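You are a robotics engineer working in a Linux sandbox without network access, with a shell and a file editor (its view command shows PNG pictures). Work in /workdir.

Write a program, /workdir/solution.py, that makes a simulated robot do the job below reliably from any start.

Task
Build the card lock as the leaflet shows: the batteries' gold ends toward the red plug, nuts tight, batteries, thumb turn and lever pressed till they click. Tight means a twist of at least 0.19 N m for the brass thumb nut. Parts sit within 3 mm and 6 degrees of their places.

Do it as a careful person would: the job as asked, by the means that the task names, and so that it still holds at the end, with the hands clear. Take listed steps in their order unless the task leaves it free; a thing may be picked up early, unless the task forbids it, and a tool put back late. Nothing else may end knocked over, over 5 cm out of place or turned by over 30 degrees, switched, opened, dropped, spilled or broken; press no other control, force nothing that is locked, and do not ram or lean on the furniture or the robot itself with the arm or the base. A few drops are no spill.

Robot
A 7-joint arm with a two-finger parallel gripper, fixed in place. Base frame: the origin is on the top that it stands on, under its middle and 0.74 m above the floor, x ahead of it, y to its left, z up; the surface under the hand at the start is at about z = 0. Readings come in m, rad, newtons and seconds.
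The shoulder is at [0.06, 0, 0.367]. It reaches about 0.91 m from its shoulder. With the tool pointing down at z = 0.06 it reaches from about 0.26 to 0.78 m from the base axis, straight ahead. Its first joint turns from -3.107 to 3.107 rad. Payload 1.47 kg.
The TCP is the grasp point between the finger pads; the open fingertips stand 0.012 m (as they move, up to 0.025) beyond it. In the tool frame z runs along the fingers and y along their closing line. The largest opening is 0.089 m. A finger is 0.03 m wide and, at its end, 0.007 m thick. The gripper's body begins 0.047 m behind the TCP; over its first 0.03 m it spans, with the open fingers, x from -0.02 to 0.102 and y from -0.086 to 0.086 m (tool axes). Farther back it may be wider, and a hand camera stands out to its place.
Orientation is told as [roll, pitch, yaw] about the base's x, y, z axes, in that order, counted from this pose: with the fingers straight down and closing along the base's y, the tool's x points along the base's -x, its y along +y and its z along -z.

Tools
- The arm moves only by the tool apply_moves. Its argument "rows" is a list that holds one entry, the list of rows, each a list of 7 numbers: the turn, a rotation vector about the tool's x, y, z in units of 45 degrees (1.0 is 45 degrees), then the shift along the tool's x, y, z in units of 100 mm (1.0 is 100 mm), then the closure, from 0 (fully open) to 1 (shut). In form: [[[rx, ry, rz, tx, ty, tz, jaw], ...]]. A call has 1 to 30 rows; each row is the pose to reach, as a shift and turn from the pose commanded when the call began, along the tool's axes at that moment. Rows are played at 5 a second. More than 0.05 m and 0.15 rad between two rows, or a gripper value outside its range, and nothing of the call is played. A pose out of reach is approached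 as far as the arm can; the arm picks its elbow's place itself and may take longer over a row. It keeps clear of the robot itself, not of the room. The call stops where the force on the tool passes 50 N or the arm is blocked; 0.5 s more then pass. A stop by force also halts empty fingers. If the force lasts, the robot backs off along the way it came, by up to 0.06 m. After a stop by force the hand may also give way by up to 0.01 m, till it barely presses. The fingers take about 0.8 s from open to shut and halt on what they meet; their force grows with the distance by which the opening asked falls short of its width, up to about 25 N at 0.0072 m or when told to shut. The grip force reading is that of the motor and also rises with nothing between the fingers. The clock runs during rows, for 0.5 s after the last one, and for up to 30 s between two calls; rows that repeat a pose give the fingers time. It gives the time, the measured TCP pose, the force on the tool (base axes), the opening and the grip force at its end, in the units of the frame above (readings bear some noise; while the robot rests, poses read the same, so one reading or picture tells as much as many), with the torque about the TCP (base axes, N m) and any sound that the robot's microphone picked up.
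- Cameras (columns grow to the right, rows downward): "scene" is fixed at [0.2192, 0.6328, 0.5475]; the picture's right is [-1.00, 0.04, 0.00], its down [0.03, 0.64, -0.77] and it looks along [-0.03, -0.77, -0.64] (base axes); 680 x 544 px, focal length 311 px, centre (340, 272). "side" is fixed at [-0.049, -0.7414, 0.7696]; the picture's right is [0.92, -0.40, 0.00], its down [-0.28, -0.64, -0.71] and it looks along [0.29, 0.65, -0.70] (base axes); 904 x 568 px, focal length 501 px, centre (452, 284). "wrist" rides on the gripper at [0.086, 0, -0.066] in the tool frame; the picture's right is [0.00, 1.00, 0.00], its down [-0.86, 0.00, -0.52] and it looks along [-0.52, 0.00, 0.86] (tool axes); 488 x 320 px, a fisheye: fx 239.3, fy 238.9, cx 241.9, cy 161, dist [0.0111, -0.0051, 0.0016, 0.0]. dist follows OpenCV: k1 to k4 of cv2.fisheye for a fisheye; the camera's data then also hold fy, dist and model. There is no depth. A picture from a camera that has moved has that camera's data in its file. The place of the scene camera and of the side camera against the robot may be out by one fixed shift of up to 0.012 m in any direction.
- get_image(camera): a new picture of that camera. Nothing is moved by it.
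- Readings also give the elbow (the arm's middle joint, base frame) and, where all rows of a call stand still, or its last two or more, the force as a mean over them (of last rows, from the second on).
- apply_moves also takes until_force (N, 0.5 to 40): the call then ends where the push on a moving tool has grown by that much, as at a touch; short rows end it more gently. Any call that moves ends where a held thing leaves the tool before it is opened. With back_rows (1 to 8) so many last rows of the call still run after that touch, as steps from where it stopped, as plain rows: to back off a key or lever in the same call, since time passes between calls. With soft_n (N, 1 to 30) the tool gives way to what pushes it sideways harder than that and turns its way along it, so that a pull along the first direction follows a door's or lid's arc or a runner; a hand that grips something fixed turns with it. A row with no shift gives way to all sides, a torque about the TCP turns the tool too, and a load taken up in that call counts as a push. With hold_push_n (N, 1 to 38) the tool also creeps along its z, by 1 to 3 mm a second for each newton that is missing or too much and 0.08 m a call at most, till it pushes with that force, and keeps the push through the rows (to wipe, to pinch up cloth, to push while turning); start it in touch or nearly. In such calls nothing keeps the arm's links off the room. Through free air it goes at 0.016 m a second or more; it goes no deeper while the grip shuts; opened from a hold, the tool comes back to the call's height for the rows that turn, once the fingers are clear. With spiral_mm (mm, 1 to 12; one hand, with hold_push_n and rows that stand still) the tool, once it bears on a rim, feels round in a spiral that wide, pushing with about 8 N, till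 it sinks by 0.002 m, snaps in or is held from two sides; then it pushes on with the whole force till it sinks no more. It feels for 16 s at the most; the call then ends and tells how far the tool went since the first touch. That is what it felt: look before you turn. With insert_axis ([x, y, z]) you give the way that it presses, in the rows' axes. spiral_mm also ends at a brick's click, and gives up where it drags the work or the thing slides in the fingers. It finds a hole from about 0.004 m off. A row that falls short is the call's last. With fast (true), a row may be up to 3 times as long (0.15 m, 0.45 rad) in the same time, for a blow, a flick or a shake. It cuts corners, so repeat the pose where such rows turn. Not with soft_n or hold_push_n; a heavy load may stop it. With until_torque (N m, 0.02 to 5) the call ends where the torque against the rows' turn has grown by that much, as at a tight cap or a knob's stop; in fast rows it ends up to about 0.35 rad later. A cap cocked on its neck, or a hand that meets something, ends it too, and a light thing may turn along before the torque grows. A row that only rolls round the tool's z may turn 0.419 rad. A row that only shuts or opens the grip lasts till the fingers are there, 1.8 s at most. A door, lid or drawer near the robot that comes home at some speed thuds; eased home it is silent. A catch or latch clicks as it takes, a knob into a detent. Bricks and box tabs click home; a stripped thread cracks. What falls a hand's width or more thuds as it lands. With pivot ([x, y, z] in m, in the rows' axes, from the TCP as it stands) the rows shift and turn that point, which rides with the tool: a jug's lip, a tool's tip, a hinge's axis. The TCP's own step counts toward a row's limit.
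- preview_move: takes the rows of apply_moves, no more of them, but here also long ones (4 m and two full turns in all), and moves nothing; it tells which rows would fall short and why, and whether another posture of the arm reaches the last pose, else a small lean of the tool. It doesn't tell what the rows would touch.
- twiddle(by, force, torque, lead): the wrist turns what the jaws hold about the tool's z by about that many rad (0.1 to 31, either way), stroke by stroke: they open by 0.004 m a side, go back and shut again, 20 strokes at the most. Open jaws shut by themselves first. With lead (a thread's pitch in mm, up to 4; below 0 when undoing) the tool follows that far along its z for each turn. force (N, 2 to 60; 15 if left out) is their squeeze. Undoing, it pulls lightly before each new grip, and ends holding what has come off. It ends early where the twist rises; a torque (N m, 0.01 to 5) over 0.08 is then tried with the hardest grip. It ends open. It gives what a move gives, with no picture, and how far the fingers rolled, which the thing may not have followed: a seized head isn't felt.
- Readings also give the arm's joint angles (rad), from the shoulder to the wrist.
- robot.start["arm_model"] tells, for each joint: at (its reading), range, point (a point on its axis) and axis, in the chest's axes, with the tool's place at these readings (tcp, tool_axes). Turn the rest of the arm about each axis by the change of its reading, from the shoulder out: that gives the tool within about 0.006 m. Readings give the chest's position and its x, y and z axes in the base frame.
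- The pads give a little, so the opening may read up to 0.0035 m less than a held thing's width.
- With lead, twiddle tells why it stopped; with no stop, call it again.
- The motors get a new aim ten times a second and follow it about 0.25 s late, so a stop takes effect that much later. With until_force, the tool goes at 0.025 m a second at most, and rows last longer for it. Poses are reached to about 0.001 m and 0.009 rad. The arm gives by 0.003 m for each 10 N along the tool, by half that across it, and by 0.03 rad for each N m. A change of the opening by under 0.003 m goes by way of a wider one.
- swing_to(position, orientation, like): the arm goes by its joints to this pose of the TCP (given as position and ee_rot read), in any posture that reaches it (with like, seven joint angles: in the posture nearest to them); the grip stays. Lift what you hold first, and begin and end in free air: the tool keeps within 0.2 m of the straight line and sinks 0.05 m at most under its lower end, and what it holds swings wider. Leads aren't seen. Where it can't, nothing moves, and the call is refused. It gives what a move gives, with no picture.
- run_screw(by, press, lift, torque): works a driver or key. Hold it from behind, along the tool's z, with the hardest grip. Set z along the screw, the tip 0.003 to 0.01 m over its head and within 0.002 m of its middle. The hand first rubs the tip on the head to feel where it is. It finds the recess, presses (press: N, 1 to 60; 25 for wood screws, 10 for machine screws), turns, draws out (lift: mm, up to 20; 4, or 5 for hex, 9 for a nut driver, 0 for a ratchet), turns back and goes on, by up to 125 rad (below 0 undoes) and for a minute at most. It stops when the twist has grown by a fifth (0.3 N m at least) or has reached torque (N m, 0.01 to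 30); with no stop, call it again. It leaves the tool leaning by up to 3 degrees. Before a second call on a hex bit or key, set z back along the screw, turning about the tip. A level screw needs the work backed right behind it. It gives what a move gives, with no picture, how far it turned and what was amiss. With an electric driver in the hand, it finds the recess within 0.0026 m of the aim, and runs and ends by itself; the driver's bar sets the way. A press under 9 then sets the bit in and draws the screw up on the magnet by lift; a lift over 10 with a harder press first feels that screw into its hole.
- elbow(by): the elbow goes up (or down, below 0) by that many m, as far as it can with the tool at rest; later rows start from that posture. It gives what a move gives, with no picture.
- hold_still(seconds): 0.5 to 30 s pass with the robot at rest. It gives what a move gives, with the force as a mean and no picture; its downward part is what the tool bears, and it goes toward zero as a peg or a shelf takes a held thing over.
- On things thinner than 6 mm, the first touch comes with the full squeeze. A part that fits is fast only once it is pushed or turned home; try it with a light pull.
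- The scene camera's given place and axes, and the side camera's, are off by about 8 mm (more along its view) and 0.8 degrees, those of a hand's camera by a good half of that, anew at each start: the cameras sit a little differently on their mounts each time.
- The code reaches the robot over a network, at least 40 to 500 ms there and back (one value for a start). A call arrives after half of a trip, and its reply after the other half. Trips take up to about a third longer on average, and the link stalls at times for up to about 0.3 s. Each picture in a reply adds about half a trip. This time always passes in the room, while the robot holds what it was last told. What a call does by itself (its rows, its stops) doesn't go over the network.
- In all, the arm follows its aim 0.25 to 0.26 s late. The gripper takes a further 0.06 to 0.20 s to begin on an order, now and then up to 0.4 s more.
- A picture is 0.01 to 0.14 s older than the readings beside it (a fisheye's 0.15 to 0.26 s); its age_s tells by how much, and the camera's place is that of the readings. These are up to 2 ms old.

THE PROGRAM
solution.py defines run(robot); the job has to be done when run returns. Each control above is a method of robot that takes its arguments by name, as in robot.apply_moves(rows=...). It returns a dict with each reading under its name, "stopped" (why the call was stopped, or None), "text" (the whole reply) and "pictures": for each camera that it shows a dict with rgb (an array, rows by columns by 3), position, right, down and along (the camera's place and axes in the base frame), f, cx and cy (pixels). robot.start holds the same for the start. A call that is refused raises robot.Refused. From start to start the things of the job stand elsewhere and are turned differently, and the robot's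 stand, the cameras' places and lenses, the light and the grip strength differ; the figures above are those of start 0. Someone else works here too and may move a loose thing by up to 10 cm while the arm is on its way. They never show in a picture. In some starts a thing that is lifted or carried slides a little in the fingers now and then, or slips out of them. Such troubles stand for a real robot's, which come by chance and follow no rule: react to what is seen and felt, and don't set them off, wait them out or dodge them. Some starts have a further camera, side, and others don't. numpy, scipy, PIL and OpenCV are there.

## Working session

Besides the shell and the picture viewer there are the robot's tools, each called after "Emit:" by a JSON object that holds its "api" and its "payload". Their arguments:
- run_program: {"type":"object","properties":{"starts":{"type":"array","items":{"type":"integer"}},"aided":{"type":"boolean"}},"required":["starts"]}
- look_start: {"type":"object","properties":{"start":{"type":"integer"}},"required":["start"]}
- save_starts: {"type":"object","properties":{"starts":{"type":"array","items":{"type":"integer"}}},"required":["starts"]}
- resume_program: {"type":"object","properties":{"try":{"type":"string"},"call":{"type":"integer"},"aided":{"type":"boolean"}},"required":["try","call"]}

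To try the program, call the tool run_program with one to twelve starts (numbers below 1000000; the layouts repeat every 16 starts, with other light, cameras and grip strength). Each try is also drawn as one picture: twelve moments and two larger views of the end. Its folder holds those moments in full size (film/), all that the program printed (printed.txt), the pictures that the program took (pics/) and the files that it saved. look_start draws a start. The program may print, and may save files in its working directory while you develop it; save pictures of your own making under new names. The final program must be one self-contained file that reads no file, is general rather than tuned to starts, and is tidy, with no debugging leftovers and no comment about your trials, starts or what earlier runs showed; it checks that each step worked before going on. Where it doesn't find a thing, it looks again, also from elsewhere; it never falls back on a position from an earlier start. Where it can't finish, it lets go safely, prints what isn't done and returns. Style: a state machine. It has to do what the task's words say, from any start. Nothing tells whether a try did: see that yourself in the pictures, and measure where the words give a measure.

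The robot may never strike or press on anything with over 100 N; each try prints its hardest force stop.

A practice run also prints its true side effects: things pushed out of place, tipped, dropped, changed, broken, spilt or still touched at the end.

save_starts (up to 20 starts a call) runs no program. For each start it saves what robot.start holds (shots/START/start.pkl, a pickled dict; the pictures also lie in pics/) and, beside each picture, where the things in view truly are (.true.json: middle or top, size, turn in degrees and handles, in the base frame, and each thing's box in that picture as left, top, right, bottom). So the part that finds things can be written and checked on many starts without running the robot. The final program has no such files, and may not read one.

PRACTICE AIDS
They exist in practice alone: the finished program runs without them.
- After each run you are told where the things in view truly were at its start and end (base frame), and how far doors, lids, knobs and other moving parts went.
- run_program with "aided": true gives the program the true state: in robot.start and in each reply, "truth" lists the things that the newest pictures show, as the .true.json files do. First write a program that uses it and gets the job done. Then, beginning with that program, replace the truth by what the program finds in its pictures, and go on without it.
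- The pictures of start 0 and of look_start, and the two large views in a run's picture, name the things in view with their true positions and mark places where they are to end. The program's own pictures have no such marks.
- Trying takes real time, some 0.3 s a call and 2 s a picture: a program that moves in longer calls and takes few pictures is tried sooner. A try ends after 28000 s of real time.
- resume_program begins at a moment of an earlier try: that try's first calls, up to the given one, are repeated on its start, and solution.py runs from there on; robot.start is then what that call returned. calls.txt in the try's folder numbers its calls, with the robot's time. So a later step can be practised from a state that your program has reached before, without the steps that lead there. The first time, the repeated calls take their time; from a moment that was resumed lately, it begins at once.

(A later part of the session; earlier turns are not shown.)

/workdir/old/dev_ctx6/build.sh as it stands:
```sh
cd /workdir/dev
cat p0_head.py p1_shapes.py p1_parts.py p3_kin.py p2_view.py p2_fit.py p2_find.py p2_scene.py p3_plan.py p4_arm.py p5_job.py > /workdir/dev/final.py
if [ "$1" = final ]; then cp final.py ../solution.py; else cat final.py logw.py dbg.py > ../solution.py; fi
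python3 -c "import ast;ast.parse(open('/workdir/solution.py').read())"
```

```bash
cd /workdir/dev; cat p3_plan.py; cat build.sh; which black ruff autopep8 yapf
```

```text
# ---------------------------------------------------------------- choosing a grasp

BACK_OFF = 0.06
TABLE_TOP = box(0, 0, 4000, 4000, -100, 0)
# hold is the tool's pose in the part's frame; landing is the part's pose over the origin if it is put down on the table
# or, for a shove, the shift that it is to make.
Grasp = namedtuple("Grasp", "hold width opening cost landing")
Plan = namedtuple("Plan", "cost thing grasp entry")  # entry is the posture from which the hand goes in


def exact_grasps(kind):
    """The upright grasps, with which a part can be fitted."""
    return sorted((Grasp(flat(grip.x * MM, grip.y * MM, grip.tips * MM + fingertip(grip.width * MM), grip.yaw + flip) @ FINGERS_DOWN,
                         grip.width * MM, (grip.width + 2 * grip.gap) * MM, grip.cost, np.eye(4))
                   for grip in kind.grips for flip in (0, PI)), key=lambda grasp: grasp.cost)


def pinch(kind, T, recipe):
    """A grasp with one pad on the point of the part's shell that the recipe names; None if it wouldn't hold."""
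    pick, (flip, skew, roll, lean, aside, depth, gap) = norm(kind.shell.points - recipe[:3]).argmin(), recipe[3:]
    down, gap = -T[2, :3], max(gap, 0.002)
    y = unit(carry(pose(turn=skew * down), kind.shell.normals[pick]) + roll * down) * np.sign(flip)
    if abs(y @ down) > 0.6 or abs(lean) > 1.2:
        return None
    x = unit(np.cross(y, down))
    frame = pose(kind.shell.points[pick])
    frame[:3, :3] = np.c_[x, y, np.cross(x, y)] @ about(1, lean)
    frame = frame @ flat(aside, 0, depth)
    lowest = carry(T @ frame, CUBE * (0.016, gap + 0.007, 0))[:, 2].min()
    frame = frame @ flat(0, 0, min(0, (lowest - 1.6 * MM) / -(T @ frame)[2, 2]))

    points = carry(inverse(frame), kind.shell.points)
    inset = np.minimum(0.016 - abs(points[:, 0]), -points[:, 2])
    between = np.flatnonzero((inset > -0.5 * MM - kind.radius / 25) & (points[:, 2] > -0.04))
    if not len(between):
        return None
    between = between[points[between, 1].argsort()]
    between = min(np.split(between, np.flatnonzero(np.diff(points[between, 1]) > 0.012) + 1), key=lambda run: abs(points[run, 1]).min())
    low, high = points[between[[0, -1]], 1]
    contacts = [between[(abs(points[between, 1] - side) < 0.3 * MM) & (inset[between] > 0)] for side in (low, high)]
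    if not all(map(len, contacts)):
        return None
    first, last = (np.array([end(points[contact][:, ::2], 0) for contact in contacts]) for end in (np.min, np.max))
    width, bite = high - low, min(inset[contact].mean() for contact in contacts)
    slant = norm((first.max(0) - last.min(0)).clip(0)) / (width + 1e-9)
    if bite < 1.5 * MM or slant > 0.5 or not 0.005 < width < WIDEST - 2 * gap:
        return None

    frame = frame @ flat(0, (low + high) / 2)
    hold, reach = frame @ flat(0, 0, -fingertip(width)), width / 2 + gap + 0.007
    if (carry(T @ frame, CUBE * (0.016, reach, 0))[:, 2].min() < 1.5 * MM
            or clearance(balls_at(hold, hand_balls(width + 2 * gap)), kind.hull) < 0.002):
        return None
    lever = norm(carry(inverse(frame), kind.middle)[::2] - (first.max(0) + last.min(0)) / 2)
    cost, landing = best_landing(kind, hold, width + 2 * gap, width)
    cost += 0.003 / bite + 30 * lever + 3 * slant + 1.5 * abs(skew) + 0.5 * abs(roll) + 0.4 * tilt_of(T @ hold @ FINGERS_DOWN) + 0.001 / gap
    return Grasp(hold, width, width + 2 * gap, cost, landing) if np.isfinite(cost) else None


def best_landing(kind, hold, opening, width):
    """How to put down a part held like this so that it ends as upright as can be: the cost and the part's pose.
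    The hand leans only so far, so the part may have to topple or to fall the last of the way."""
    wanted = kind.rests @ hold[:3, :3]
    leans = np.minimum(np.arccos(wanted[:, 2:].clip(-1, 1)), np.radians((68, 65, 62, 58, 50, 42, 33)))[..., None]
    own = (unit(wanted * (1, 1, 0))[:, None] * np.sin(leans) + UP * np.cos(leans)).reshape(-1, 3)
    downs = own @ hold[:3, :3].T
    ends = kind.falls_to(downs + np.reshape((0, 0.1, 0.18, 0.26), (4, 1, 1)) * unit((downs - kind.falls_to(downs)).round(3)))
    upset = np.arccos((-ends @ np.array(kind.rolls)[:, :3, 2].T).max(-1).clip(-1, 1))
    balls = np.vstack([finger_balls(width), finger_balls(opening), BODY_BALLS + (0, 0, 0, 0.007)])
    corners = kind.shell.points[::3] - kind.middle
    heights = (downs @ corners.T).max(1)
    hover = ((own @ (balls[:, :3] - carry(inverse(hold), kind.middle)).T + balls[:, 3]).max(1) + 2 * MM - heights).clip(0)
    fall = heights - (ends[0] @ corners.T).max(1)
    costs = 3 * upset[0] + 2.5 * np.maximum(upset, upset[0]).mean(0) + 3 * norm(ends[0] - downs) + 150 * (hover + fall) + 0.5 * (1 - own[:, 2])
    best = np.where(hover > 0.009, np.inf, costs).argmin()
    return costs[best] if hover[best] <= 0.009 else np.inf, shifted(kind.standing(downs[best]), UP * hover[best])


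def evolve(judge, recipes, spreads, rng):
    """Grasps that have room, the best first. The judge makes of a recipe a grasp and the room that it has to spare.
    The recipes that are cheap and have room are varied further, for longer where it is tight."""
    found = []
    for generation in range(30):
        for recipe, (grasp, room) in zip(recipes, map(judge, recipes)):
            if grasp:
                found.append((grasp.cost + max(0, 0.001 - room) / (0.5 * MM), room, grasp, recipe))
        found.sort(key=lambda row: row[0])
        if not found or generation > 6 and found[0][1] > 0.8 * MM:
            break
        recipes = np.repeat([row[3] for row in found[:round(20 + 150 * 0.6 ** generation)]], 10, 0)
        shares = rng.choice((0.1, 0.3, 1), (len(recipes), 1)) * (rng.random(recipes.shape) < 0.6)
        recipes += shares * rng.normal(size=recipes.shape) * spreads
    return [grasp for _, room, grasp, _ in found if room > 0]


def pinches(part, solids, rng):
    """Grasps that are good enough to bring a part to a better place and to right it."""
    def judge(recipe):
        grasp = pinch(part.kind, part.T, recipe)
        way = grasp and np.array([backed_off(part.T @ grasp.hold, back) for back in (0, 0.009, 0.024)])
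        return grasp, grasp and min(room_at(way, grasp.opening, solids))

    shell, count = part.kind.shell, 5000
    odds = shell.areas * (abs(shell.normals @ part.T[2, :3]) < 0.55)
    most = np.array([1, 0.7, 0.4, 1.15, 0.014])
    recipes = np.c_[rng.choice(shell.points, count, p=odds / odds.sum()),
                    rng.uniform((*-most, 0.002, 0.002), (*most, 0.016, 0.007), (count, 7))]
    recipes[:, 4:7] *= rng.choice((0.1, 0.4, 1, 1), (count, 3))
    return evolve(judge, recipes, (0.003, 0.003, 0.003, 0, 0.15, 0.1, 0.2, 0.004, 0.003, 0.001), rng)


def shoves(part, solids, rng):
    """Places for the shut fingertips from which they can shove a part to where there is more room for the hand."""
    def judge(recipe):
        (turn, pitch, roll, aside, behind, height), path = recipe[1:], paths[int(recipe[0])]
        T = flat(*middle[:2], 0, np.arctan2(path[1], path[0])) @ flat(-behind, aside, 0, turn)
        T = T @ pose(turn=(roll, pitch, 0)) @ FINGERS_DOWN @ flat(0, 0, -fingertip(0))
        T = shifted(T, UP * (floor + 0.0035 + np.clip(height, 0.002, 0.006) - carry(T, fingers[:, :3])[:, 2].min()))
        way = np.array([backed_off(T, back) for back in (0, 0.012, 0.03, BACK_OFF)])
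        room = min(clearance(balls_at(way, fingers), part.hull()).min() - 0.001,
                   *room_at(np.vstack([way, [shifted(T, share * path) for share in np.arange(1, 7) / 6]]), 0, solids))
        cost = (0.5 * np.hypot(pitch, roll) + 5 * np.cos(turn) ** 2 + 100 * abs(aside) + 30 * abs(behind)
                - gains[int(recipe[0])])
        return Grasp(inverse(part.T) @ T, 0, 0, cost, pose(path)), room

    middle, fingers = carry(part.T, part.kind.middle), finger_balls(0)
    floor, balls = carry(part.T, part.kind.corners)[:, 2].min(), part_balls(part.kind, inverse(part.T))
    hand = np.array([(0, 0, 0.03, 0.02), (0, 0, 0.085, 0.045), (0, 0, 0.15, 0.08)]) + (*middle, 0)
    steps = np.array([[flat(0, 0, 0, heading) @ flat(length, 0) for length in np.arange(15) * 0.01]
                      for heading in np.arange(72) * PI / 36])[..., None, :, 3] * (1, 1, 1, 0)
    free = np.minimum.accumulate(clearance(balls + steps, solids + STAND), 1)
    worth = 100 * clearance(hand + steps, solids + STAND).clip(max=0.03) - 5 * norm(steps[:, :, 0])
    gains = np.where(free < min(free[0, 0] - 0.002, 0.003), 0, worth - worth[0, 0])
    paths, gains = steps[gains > gains.max() / 2][:, 0, :3], gains[gains > gains.max() / 2]
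    if not len(paths):
        return []
    recipes = rng.normal((0, 0, 0, 0, 0, part.kind.radius, 0.004), (0, 0.2, 0.3, 0.3, 0.005, 0.01, 0.002), (3000, 7))
    recipes[:, 0] = rng.choice(len(paths), len(recipes), p=gains / gains.sum())
    recipes[:, 1] += rng.choice(pair(PI / 2), len(recipes))
    return evolve(judge, recipes, (0, 0.1, 0.1, 0.1, 0.003, 0.004, 0.001), rng)


def part_balls(kind, hold):
    """A held part as balls, in the tool's frame."""
    rows = []
    for solid in placed(kind.hull, inverse(hold)):
        size = max(solid.half.min(), 0.004)
        ticks = [np.linspace(-1, 1, int(np.ceil(half / size - 1.01)) + 1) * max(half - size, 0) for half in solid.half]
        rows += [(*centre, size * 1.15) for centre in carry(solid.T, list(itertools.product(*ticks)))]
    return np.array(rows)


def backed_off(T, distance=BACK_OFF):
    return T @ flat(0, 0, -distance)


def room_at(poses, width, solids):
    """How much more room than they need there is for the hand by the robot, for the fingers, and for the hand's body."""
    balls = balls_at(poses, hand_balls(width))
    return (min(clearance(balls, STAND).min(), clearance(balls_at(poses, MARGIN_BALLS), STAND).min()) - 0.001,
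            clearance(balls[..., :-len(BODY_BALLS), :], solids).min() - 0.0005,
            clearance(balls[..., -len(BODY_BALLS):, :], solids + [TABLE_TOP]).min() - 0.004)


def way_in(T, entry, width, solids, shunned, near=None):
    """The posture at `entry` from which a straight move reaches T, and its cost; None if that way isn't clear."""
    stack = np.array([shifted(T, (entry[:3, 3] - T[:3, 3]) * share) for share in (0, 0.15, 0.4, 0.7, 1)])
    room = np.array(room_at(stack, width, solids))
    if room.min() < 0:
        return None, np.inf
    space, tried = Space(hand_balls(width), solids + [TABLE_TOP], shunned), []
    while len(tried) < 4:
        q, cost = space.posture(T, near, 0.15, unlike=tried)
        if q is None:
            break
        first, _ = space.posture(entry, q, margin=0.006)
        if first is not None and abs(first - q)[[1, 3, 4, 5]].max() < 0.8:
            return first, cost + ((0.012, 0.0035, 0.016) - room).clip(0) @ (100, 200, 30)
        tried.append(q)
    return None, np.inf


def source_kind(step):
    return BLOCK if step.kind is SPINDLE else step.kind


def pin_of(step):
    """The point of a part that has to be centred, in its own frame."""
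    return (TAIL_PIN - step.seat[:3, 3]) * bool(step.leeway)


def seats_of(step, lock):
    return [lock @ step.seat @ flat(0, 0, 0, 2 * PI * k / step.kind.repeats) for k in range(step.kind.repeats)]


def nearest_twin(kind, T, near):
    """Of the poses that look just like T, the one closest to `near`."""
    period = 2 * PI / kind.repeats
    return T @ flat(0, 0, 0, wrap(yaw_of(T) - yaw_of(near), period) - (yaw_of(T) - yaw_of(near)))


def is_near(kind, T, near):
    """Whether a grasp planned for one pose will do for the other."""
    turn = wrap(yaw_of(nearest_twin(kind, T, near)) - yaw_of(near))
    return norm((T - near)[:2, 3]) < 0.005 and (kind.is_round or abs(turn) < 0.3)


def centred(kind, held, grasp):
    """A part's pose in the hand once the pads have pushed it to their middle and, if it has flats, squared it."""
    meant = inverse(grasp.hold)
    out = held.copy() if kind is CAM else pose(held[:3, 3], turn_of(meant))
    out[1, 3] = meant[1, 3]
    return out


def azimuth_of(point):
    return np.arctan2(point[1] - SHOULDER[1], point[0] - SHOULDER[0])


def spots_in_reach():
    """A grid of the places on the table where a part could be fetched."""
    spots = level_grid(SHOULDER, 0.005, 0.025, 32).reshape(-1, 3)
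    return spots[(norm(spots - SHOULDER) < 0.88) & (spots[:, 0] > -0.35) & (STAND[1].distance(spots) > 0.005)]
cd /workdir/dev
cat p0_head.py p1_shapes.py p1_parts.py p3_kin.py p2_view.py p2_fit.py p2_find.py p2_scene.py p2_stray.py p3_plan.py p4_arm.py p5_job.py > /workdir/dev/final.py
if [ "$1" = final ]; then cp final.py ../solution.py; else cat final.py logw.py dbg.py $1 > ../solution.py; fi
python3 -c "import ast;ast.parse(open('/workdir/solution.py').read())"which: no black in (/usr/local/sbin:/usr/local/bin:/usr/sbin:/usr/bin:/sbin:/bin)
which: no ruff in (/usr/local/sbin:/usr/local/bin:/usr/sbin:/usr/bin:/sbin:/bin)
which: no autopep8 in (/usr/local/sbin:/usr/local/bin:/usr/sbin:/usr/bin:/sbin:/bin)
which: no yapf in (/usr/local/sbin:/usr/local/bin:/usr/sbin:/usr/bin:/sbin:/bin)
```

```bash
cd /workdir/dev; cat p2_view.py p2_fit.py p2_scene.py
```

```text
# ---------------------------------------------------------------- the hand camera

class Camera:
    """The fisheye on the hand. Its place on the tool is refined on the lock base."""

    def __init__(self, reading):
        picture = reading["pictures"]["wrist"]
        place = np.eye(4)
        axes = np.array([picture["right"], picture["down"], picture["along"]]).T
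        place[:3, :3], place[:3, 3] = Rotation.from_matrix(axes).as_matrix(), picture["position"]
        self.mount = inverse(tool_pose(reading)) @ place
        self.focal = np.array([picture["f"], picture["fy"]])
        self.centre = np.array([picture["cx"], picture["cy"]]) - 0.5
        self.dist = np.append(np.array(picture["dist"])[::-1], 1)
        self.size = np.array(picture["rgb"].shape[1::-1])
        pixels = np.stack(np.meshgrid(*map(np.arange, self.size)), -1)
        offsets = (pixels - self.centre) / self.focal
        angle = norm(offsets)
        for _ in range(4):
            angle = norm(offsets) / np.polyval(self.dist, angle ** 2)
        self.rays = np.dstack([offsets * (np.sin(angle) / (norm(offsets) + 1e-9))[..., None], np.cos(angle)])
        self.table_tone = None
        self.field = (angle < 1.0) & (pixels > 2).all(-1) & (pixels < self.size - [3, 24]).all(-1)

    def project(self, points):
        """Pixels of points that are given in the camera's frame."""
        aside = norm(points[..., :2]) + 1e-12
        angle = np.arctan2(aside, points[..., 2])
        scale = angle * np.polyval(self.dist, np.minimum(angle, 1.4) ** 2) / aside
        return points[..., :2] * scale[..., None] * self.focal + self.centre

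    def free_field(self, width):
        """The pixels that show the room and not the fingers."""
        pad, tip = width / 2 / MM, fingertip(width) / MM
        mask = self.field.astype(np.uint8)
        for side in (-1, 1):
            for half, inner, outer, front, back in ((16.5, 0, 8, 0, 20), (16.5, 0, 13, 14, 45), (20, -8, 42, 42, 70)):
                corners = itertools.product(pair(half), side * (pad + np.array([inner - 0.5, outer])),
                                            (tip - front + 0.5, tip - back))
                pixels = self.project(carry(inverse(self.mount), np.array(list(corners)) * MM))
                cv2.fillConvexPoly(mask, cv2.convexHull(pixels.round().astype(np.int32)), 0)
        return cv2.erode(mask, np.ones((5, 5), np.uint8)) > 0


def sample(image, pixels, method=cv2.INTER_LINEAR):
    """The image's values at these pixels, interpolated."""
    shape = pixels.shape[:-1]
    count = int(np.prod(shape))
    grid = np.zeros((count // 4096 + 1, 4096 if count > 4096 else max(count, 1), 2), np.float32)
    grid.reshape(-1, 2)[:count] = pixels.reshape(-1, 2)
    values = cv2.remap(image, grid, None, method, borderMode=cv2.BORDER_REPLICATE)
    return values.reshape((-1,) + image.shape[2:])[:count].reshape(shape + image.shape[2:])


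class View:
    """One picture of the hand camera, with the pose of the tool."""

    def __init__(self, camera, rgb, tool, width):
        self.camera, self.rgb, self.tool = camera, rgb, tool
        self.free = camera.free_field(width)
        self.soft = cv2.GaussianBlur(np.sqrt(rgb.astype(np.float32)), (0, 0), 0.6)
        logs = np.log(cv2.GaussianBlur(rgb.astype(np.float32), (0, 0), 0.8) + 6)
        self.tones = np.dstack([logs[..., 0] - logs[..., 1], logs[..., 2] - logs[..., 1], logs[..., 1]])

    @cached_property
    def colours(self):
        return colours_of(self.tones - self.camera.table_tone, self.free, self.rgb)

    @property
    def place(self):
        return self.tool @ self.camera.mount

    @property
    def eye(self):
        return self.place[:3, 3]

    def project(self, points):
        return self.camera.project(carry(inverse(self.place), points))

    def shows(self, pixels):
        column, row = np.moveaxis(np.clip(pixels.round(), 0, self.camera.size - 1).astype(int), -1, 0)
        return self.free[row, column]

    def ground(self, height):
        """Where each pixel's ray meets the level plane at this height."""
        rays = self.camera.rays @ self.place[:3, :3].T
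        return self.eye + rays * ((height - self.eye[2]) / np.minimum(rays[..., 2:], -0.02))


# ---------------------------------------------------------------- fitting a shape to the edges in pictures

ON_TABLE = (0.01, 0.01, 0, 0, 0, 0.3)  # how far a pose may be off: three shifts and three turns in its own frame
ON_SEAT = (0.002, 0.002, 0, 0, 0, 0.025)
Fit = namedtuple("Fit", "T match count spread")  # match is the share of its `count` edge points that the pictures show


def edge_offsets(view, pixels, normals, reach):
    """How far along its normal the picture's edge lies from each pixel, and how plainly it shows (0 to 1)."""
    steps = np.arange(-reach - 1, reach + 1.01, 0.5)
    grid = (pixels[:, None, None] + steps[:, None, None] * normals[:, None, None]
            + np.array([[-1], [0], [1]]) * (normals[:, None, None, ::-1] * [1, -1]))
    profile = sample(view.soft, grid, cv2.INTER_CUBIC).mean(2)
    slope = norm(profile[:, 2:] - profile[:, :-2])
    inner = slope[:, 1:-1]
    peaks = inner * (inner >= slope[:, 2:]) * (inner > slope[:, :-2]) * np.exp(-(steps[2:-2] / reach) ** 2)
    rows, best = np.arange(len(pixels)), peaks.argmax(1)
    before, top, after = (slope[rows, best + k] for k in range(3))
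    between = 0.25 * ((before - after) / np.minimum(before - 2 * top + after, -1e-6)).clip(-2, 2)
    return steps[2:-2][best] + between, np.clip(top / 0.6, 0, 1) * (peaks.max(1) > 0.1)


def seen_edges(looks, T, view, others):
    """The shape's edge points that the view shows (in the shape's frame), their pixels and the normals there."""
    eye = carry(inverse(T), view.eye)
    outlines = [solid.outline(eye, 2.5 * norm(eye - solid.T[:3, 3]) / view.camera.focal[0]) for solid in looks]
    points, ways = (np.vstack(column) for column in zip(*outlines))
    pixels = view.project(carry(T, points))
    along = view.project(carry(T, points + ways * MM)) - pixels
    keep = view.shows(pixels) & (norm(along) > 0.2) & ~hidden(points, eye, looks)
    keep &= ~hidden(carry(T, points), view.eye, others)
    return points[keep], pixels[keep], along[keep, ::-1] * [1, -1] / norm(along[keep])[:, None]


def refine(looks, T, views, slack=ON_TABLE, reaches=(4, 3, 2, 2, 1.5), others=(), mount_slack=(0,) * 6):
    """Fits the pose, and with mount_slack the camera's place on the hand too, to the edges in the views."""
    camera, slack = views[0].camera, np.r_[slack, mount_slack]
    free, moved = np.flatnonzero(slack), np.zeros(12)
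    first, mount = T, camera.mount
    for reach in reaches:
        slopes, offsets, plain = [], [], []
        for view in views:
            points, pixels, normals = seen_edges(looks, T, view, others)
            if len(points):
                nudged = [view.camera.project(carry(inverse(view.place @ pose(d[6:9], d[9:])) @ T @ pose(d[:3], d[3:6]),
                                                    points)) for d in np.eye(12)[free] * 1e-5]
                slopes.append(((np.array(nudged) - pixels) * normals).sum(-1).T * 1e5 * slack[free])
                offset, shown = edge_offsets(view, pixels, normals, reach)
                offsets.append(offset)
                plain.append(shown)
        if not slopes:
            return Fit(T, 0.0, 0, slack[:6])
        slopes, offsets, plain = np.vstack(slopes), np.concatenate(offsets), np.concatenate(plain)
        misses = offsets
        for _ in range(5):
            weights = plain / (1 + (misses / (reach / 4)) ** 2) / (reach / 4) ** 2
            covariance = np.linalg.inv((slopes.T * weights) @ slopes + np.eye(len(free)))
            step = covariance @ (slopes.T @ (weights * offsets) - moved[free] / slack[free])
            misses = offsets - slopes @ step
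        moved[free] += step * slack[free]
        T, camera.mount = first @ pose(moved[:3], moved[3:6]), mount @ pose(moved[6:9], moved[9:])
    spread = np.zeros(12)
    spread[free] = np.sqrt(covariance.diagonal()) * slack[free]
    return Fit(T, float(np.mean(np.minimum(plain * 2.5, 1) / (1 + (misses / 0.75) ** 4))), len(misses), spread[:6])


# ---------------------------------------------------------------- what is known of the room

# The colour that gives each kind away, and the least and the most of it that is seen, in mm2.
TELLTALES = ((TRAY, "brown", 3000, 16000), (BLOCK, "brown", 400, 4500), (COVER, "grey", 5000, 60000),
             (HOLDER, "red", 20, 400), (HOLDER, "black", 1500, 12000), (LEVER, "grey", 500, 7000),
             (BOARD, "green", 150, 2500), (BATTERY, "blue", 100, 3500), (MOTOR, "grey", 400, 5000),
             (THUMB_TURN, "grey", 80, 3000), (CAM, "brass", 350, 3000), (NUT, "brass", 120, 3000),
             (CAM, "glare", 300, 1500), (NUT, "glare", 150, 1000), (THUMB_TURN, "glare", 100, 1000),
             (MOTOR, "glare", 300, 2000))
SURE = 1.4  # the trust at which a thing's kind is beyond doubt
BROWN = COLOURS.index("brown")


class Scene:
    """The table, the things on it, and the lock with what has been fitted to it."""

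    def __init__(self):
        self.things, self.fitted, self.base, self.leaflet = [], [], None, None
        self.table = np.zeros((0, 2), np.float32)

    @property
    def facing(self):
        """The lock's frame, turned so that its y points away from the robot."""
        return self.base.T @ flat(0, 0, 0, PI * (self.base.T[:2, 1] @ self.base.T[:2, 3] < 0))

    def everything(self):
        """All things but those that are both in doubt and one too many."""
        def is_surplus(thing):
            return (self.of_kind(thing.kind).index(thing) + sum(part.kind is thing.kind for part in self.fitted)
                    >= thing.kind.count and thing.trust < SURE)

        return [thing for thing in self.things if not is_surplus(thing)] + self.fitted + [*filter(None, (self.base, self.leaflet))]

    def hulls(self, *without):
        return [solid for thing in self.everything() if thing not in without for solid in thing.hull()]

    def obstacles(self, *without):
        """The things and the wall behind the table."""
        if self.base is None:
            return []
        far = carry(inverse(self.facing), np.c_[self.table, np.zeros(len(self.table))])[:, 1].max()
        return self.hulls(*without) + [box(0, far / MM + 500, 4000, 1000, -100, 1500).placed(self.facing)]

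    def covers(self, *without):
        """What may stand in the way of a view."""
        return STAND + self.hulls(*without, *self.of_kind(TRAY))

    def of_kind(self, kind):
        return sorted((thing for thing in self.things if thing.kind is kind), key=lambda thing: -thing.trust)

    def on_table(self, point, margin=0.0):
        return cv2.pointPolygonTest(self.table / np.float32(MM), tuple(point[:2] / MM), True) > margin / MM

    def map_table(self, view):
        ground = view.ground(0.0)
        mask = (view.colours[..., 0] > 0.8) & view.free & (norm(ground - view.eye) < 2.6 * view.eye[2])
        labels, count = ndimage.label(cv2.erode(mask.astype(np.uint8), np.ones((5, 5))))
        large = np.bincount(labels.ravel()) > 2500
        points = np.vstack([self.table, ground[large[labels] & (labels > 0), :2].astype(np.float32)])
        if len(points):
            self.table = cv2.convexHull(points)[:, 0]

    def find_base(self, view):
        ground = view.ground(0.0)
        for size, middle, _ in blobs(view, ground, (view.colours[..., BROWN] > 0.5) & view.free & ~hidden(ground, view.eye, STAND)):
            if size > 0.008 and self.on_table(middle):
                seen = search(BASE, view, flat(*middle[:2]), 0.2, STAND, height=0.045)
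                seen = search(BASE, view, seen.T, 0.02, STAND, 0.1, 0.045)
                grade = seen.score * seen.share
                if seen.score > 0.6 and seen.share > 0.6 and (self.base is None or grade > self.base.grade):
                    self.base = Thing(BASE, seen.T, grade)

    def find_leaflet(self, views):
        """The sheet stands behind the lock; its pose is where its rim parts paper from table in all the views."""
        rim = np.array([(x, 0, 0, 1) for x in np.linspace(-0.19, 0.19, 20)]
                       + [(side * 0.21, y, -side, 0) for side in (-1, 1) for y in np.linspace(0.01, 0.1, 10)])
        face = np.array(list(itertools.product(np.linspace(-0.19, 0.19, 9), (0.025, 0.05, 0.08, 0.12))))
        T = self.facing @ flat(0, 0.22)
        for step in (0.016, 0.004, 0.001):
            inside, outside = (rim[:, :2] + way * (step + 0.001) * rim[:, 2:] for way in (1, -1))
            points = carry(LEAFLET_SLOPE, np.pad(np.vstack([inside, outside, face]), ((0, 0), (0, 1))))
            ticks = np.arange(-4, 5) * step
            wide = np.arange(-12, 13) * step if step > 0.01 else ticks
            turns = ticks[abs(ticks) < 0.05] * 4
            poses = np.array([T @ flat(x, y, 0, yaw) for x in wide for y in wide[abs(wide) < 0.13] for yaw in turns])
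            total = np.zeros(len(poses))
            for view in views:
                pixels = view.project(carry(poses, points))
                shown = np.split(view.shows(pixels), [len(rim), 2 * len(rim)], 1)
                table = np.split(sample(view.colours[..., :2].sum(-1), pixels), [len(rim), 2 * len(rim)], 1)
                total += ((table[1] - table[0]) * shown[0] * shown[1]).sum(1) - 2 * (table[2] * shown[2]).sum(1)
            T = poses[total.argmax()]
        self.leaflet = Thing(LEAFLET, T) if total.max() > 5 else None

    def observe(self, view):
        """Checks the loose things that are known against the view, and adds those that are new."""
        self.map_table(view)
        offers, tried = self.recheck(view), set()
        while self.take_best(offers + self.discover(view, tried)):
            offers = []

    def recheck(self, view):
        """Forgets what is gone and updates what shows better than before; returns the things that are now in doubt."""
        doubtful = []
        for thing in list(self.things):
            if view.shows(view.project(carry(thing.T, thing.kind.corners))).mean() > 0.4:
                others = self.covers(thing)
                seen = search(thing.kind, view, thing.T, 0.008, others, 0.15)
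                if seen.share > 0.5 and (seen.score < 0.1 or grade_of(seen, view) > thing.grade):
                    turned = search(thing.kind, view, thing.T @ flat(0, 0, 0, PI), 0.008, others, 0.15)
                    if thing.kind.repeats == 1 and turned.score > max(seen.score, 0.3):
                        seen, thing.T = turned, turned.T
                    fresh = self.examine(thing.kind, seen, view, others, thing.T)
                    if thing.trust >= SURE and (fresh.trust > 1.15 or fresh.match > 0.7):
                        fresh.trust, fresh.area = max(fresh.trust, SURE), max(fresh.area, thing.area)
                    if fresh.trust > min(SURE, thing.trust) - 0.25 and fresh.grade > thing.grade:
                        vars(thing).update(vars(fresh), visits=thing.visits)
                    if fresh.trust < SURE:
                        self.things.remove(thing)
                        doubtful += [thing] * bool(seen.score > 0.3)
        return doubtful

    def discover(self, view, tried):
        """Tries each kind on the patches of its colour that nothing explains."""
        dubious = [thing for thing in self.things if len(self.of_kind(thing.kind)) > thing.kind.count]
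        ground, others, found = view.ground(0.0), self.covers(*dubious), []
        mask = view.free & (norm(ground - view.eye) < min(0.62, 2.2 * view.eye[2]))
        mask[mask] = ~hidden(ground[mask], view.eye, others, -3 * MM)
        for tray in self.of_kind(TRAY):
            mask[mask] = ~(hidden(ground[mask], view.eye, tray.hull(), -3 * MM) & (view.colours[mask][:, BROWN] > 0.5))
        patches = {colour: blobs(view, ground, mask & (view.colours[..., k] > 0.5)) for k, colour in enumerate(COLOURS) if k > 1}
        for kind, colour, least, most in TELLTALES:
            for size, middle, reach in patches[colour]:
                key = (kind, colour, *(middle / 0.004).round())
                if least < size / MM ** 2 < most and key not in tried and self.on_table(middle, 0.01):
                    tried.add(key)
                    middle = middle + (view.eye - middle) * 0.7 * kind.height / view.eye[2]
                    seen = search(kind, view, flat(*middle[:2]), max(0.6 * reach, kind.radius), others)
                    if seen.score > 0.2 and seen.share > 0.5:
                        seen = search(kind, view, seen.T, 0.005, others, 0.15)
                        if seen.score > 0.4 and seen.share > 0.6:
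                            found.append(self.examine(kind, seen, view, others))
        return found

    @staticmethod
    def examine(kind, seen, view, others, *guesses):
        fit = max((refine(kind.looks, T, [view], (0.003, 0.003, 0, 0, 0, 0.15), (4, 3, 2, 1.5), others)
                   for T in [seen.T @ twin for twin in kind.twins] + list(guesses)), key=lambda fit: fit.match)
        thing = Thing(kind, fit.T if fit.match > 0.3 else seen.T, grade_of(seen, view), min(seen.score, 0.8) + fit.match)
        thing.area, thing.match = seen.area * seen.score, fit.match
        return thing

    def take_best(self, offers):
        """Adds the things that match best, the large before the small, where there is room for them."""
        count, known = 0, list(self.things)
        for thing in sorted(offers, key=lambda thing: -thing.trust - 0.25 * np.log(thing.area + 1e-9)):
            clashes = [other for other in self.things if overlap(thing, other)]
            if thing.trust > 0.95 and all(other in known and other.area < 0.5 * thing.area for other in clashes):
                self.things = [other for other in self.things if other not in clashes] + [thing]
                count += 1
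        return count


def fit_base_and_mount(T, near, views):
    """Fits the base and the camera's place on the hand together: first by the colours in the near views, then by edges."""
    camera, rows, offsets = views[0].camera, [0.2 * np.eye(4)], [np.zeros(4)]
    for view in near:
        middle = view.ground(0.047)[tuple(camera.size[::-1] // 2)]
        seen = search(BASE, view, T, 0.025, STAND, 0.03, 0.047)
        rows.append(np.c_[np.eye(2), -view.tool[:2, :2]])
        offsets.append((carry(seen.T @ inverse(T), middle) - middle)[:2])
    shifts = np.linalg.lstsq(np.vstack(rows), np.concatenate(offsets), rcond=None)[0]
    camera.mount = flat(*shifts[2:]) @ camera.mount
    mount_slack = (0.006,) * 3 + (0.012,) * 3
    T = refine(BASE.looks, shifted(T, (*shifts[:2], 0)), views, ON_TABLE, (10, 8, 6, 4, 3), STAND, mount_slack).T
    both_ways = [refine(BASE.looks, T @ flat(0, 0, 0, yaw), near, ON_TABLE, (3, 2), STAND) for yaw in (0, PI)]
    return refine(BASE.looks, max(both_ways, key=lambda fit: fit.match).T, views, ON_TABLE, (4, 3, 2, 2, 1.5), STAND, mount_slack)


def grade_of(seen, view):
    return seen.share ** 2 / norm(view.eye - seen.T[:3, 3])


def overlap(a, b):
    """Whether two things would fill the same room. Things may lie on the tray."""
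    if (a.kind is TRAY) != (b.kind is TRAY) and BLOCK not in (a.kind, b.kind):
        return False
    cores = [np.vstack([carry(solid.T, CUBE * solid.half * 0.4) for solid in thing.hull()]) for thing in (a, b)]
    return any((solid.distance(core) < 0).any() for thing, core in zip((b, a), cores) for solid in thing.hull())
```

```bash
cd /workdir/dev; awk 'length>120{print FILENAME":"FNR": "$0}' p2_find.py p2_stray.py
```

```text
p2_find.py:24: Sighting = namedtuple("Sighting", "T score share area")  # score is about 1 at best; share is how much of the thing shows
p2_find.py:112:                                           total.max() / max(worth, 1), shown.sum() / max(wider.sum(), 1), worth * cell ** 2))
p2_stray.py:6: Guess = namedtuple("Guess", "T votes edges certainty doubt")  # the edges are those that the views show, less those they don't
p2_stray.py:19:     """A view as it bears on a lost part: how much better each of its paints explains a pixel than what is known does."""
p2_stray.py:37:         self.news = (self.votes[..., [paint not in ("dark", "mirror") for paint in self.paints]].max(-1) > 0.55) & (known < 0.3)
p2_stray.py:74:         layers = np.where(mirrors, self.evidence[0].paints.index("mirror"), np.searchsorted(self.evidence[0].paints, self.paints))
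p2_stray.py:79:             areas = self.shown[(ways @ self.ways.T).argmax(1)] * (norm(points - view.eye) < evidence.depth[row, column] + 0.004)
p2_stray.py:89:             steps = self.rng.normal(size=(len(poses), 16, 6)) * ways * size * np.repeat([0.004 + 0.2 * self.kind.radius, 0.4], 3)
p2_stray.py:92:             trials[..., :3, :3] = Rotation.from_rotvec(steps[..., 3:].reshape(-1, 3)).as_matrix().reshape(-1, 16, 3, 3) @ poses[:, None, :3, :3]
p2_stray.py:93:             trials[..., :3, 3] = carry(poses, [self.kind.middle]) + steps[..., :3] - trials[..., :3, :3] @ self.kind.middle
p2_stray.py:101:         looks = [Solid(inverse(frame) @ T @ solid.T, solid.half, solid.is_round, solid.paint, "tsb" if solid.half[2] > MM else "t")
p2_stray.py:113:         return Guess(self.kind.righted(T), votes, fit.count * (fit.match - 0.35), fit.match + 0.2 * np.clip(votes / most, -1, 1), doubt)
p2_stray.py:116:         """The likeliest pose: on one of these seats, as it was put down, lying flat in any of its rests, or any other way."""
p2_stray.py:127:         guesses += [self.judge(T, FREE, 0.15) for T in self.climb(np.array(seeds + [guess.T for guess in guesses]), FREE, 6)]
```

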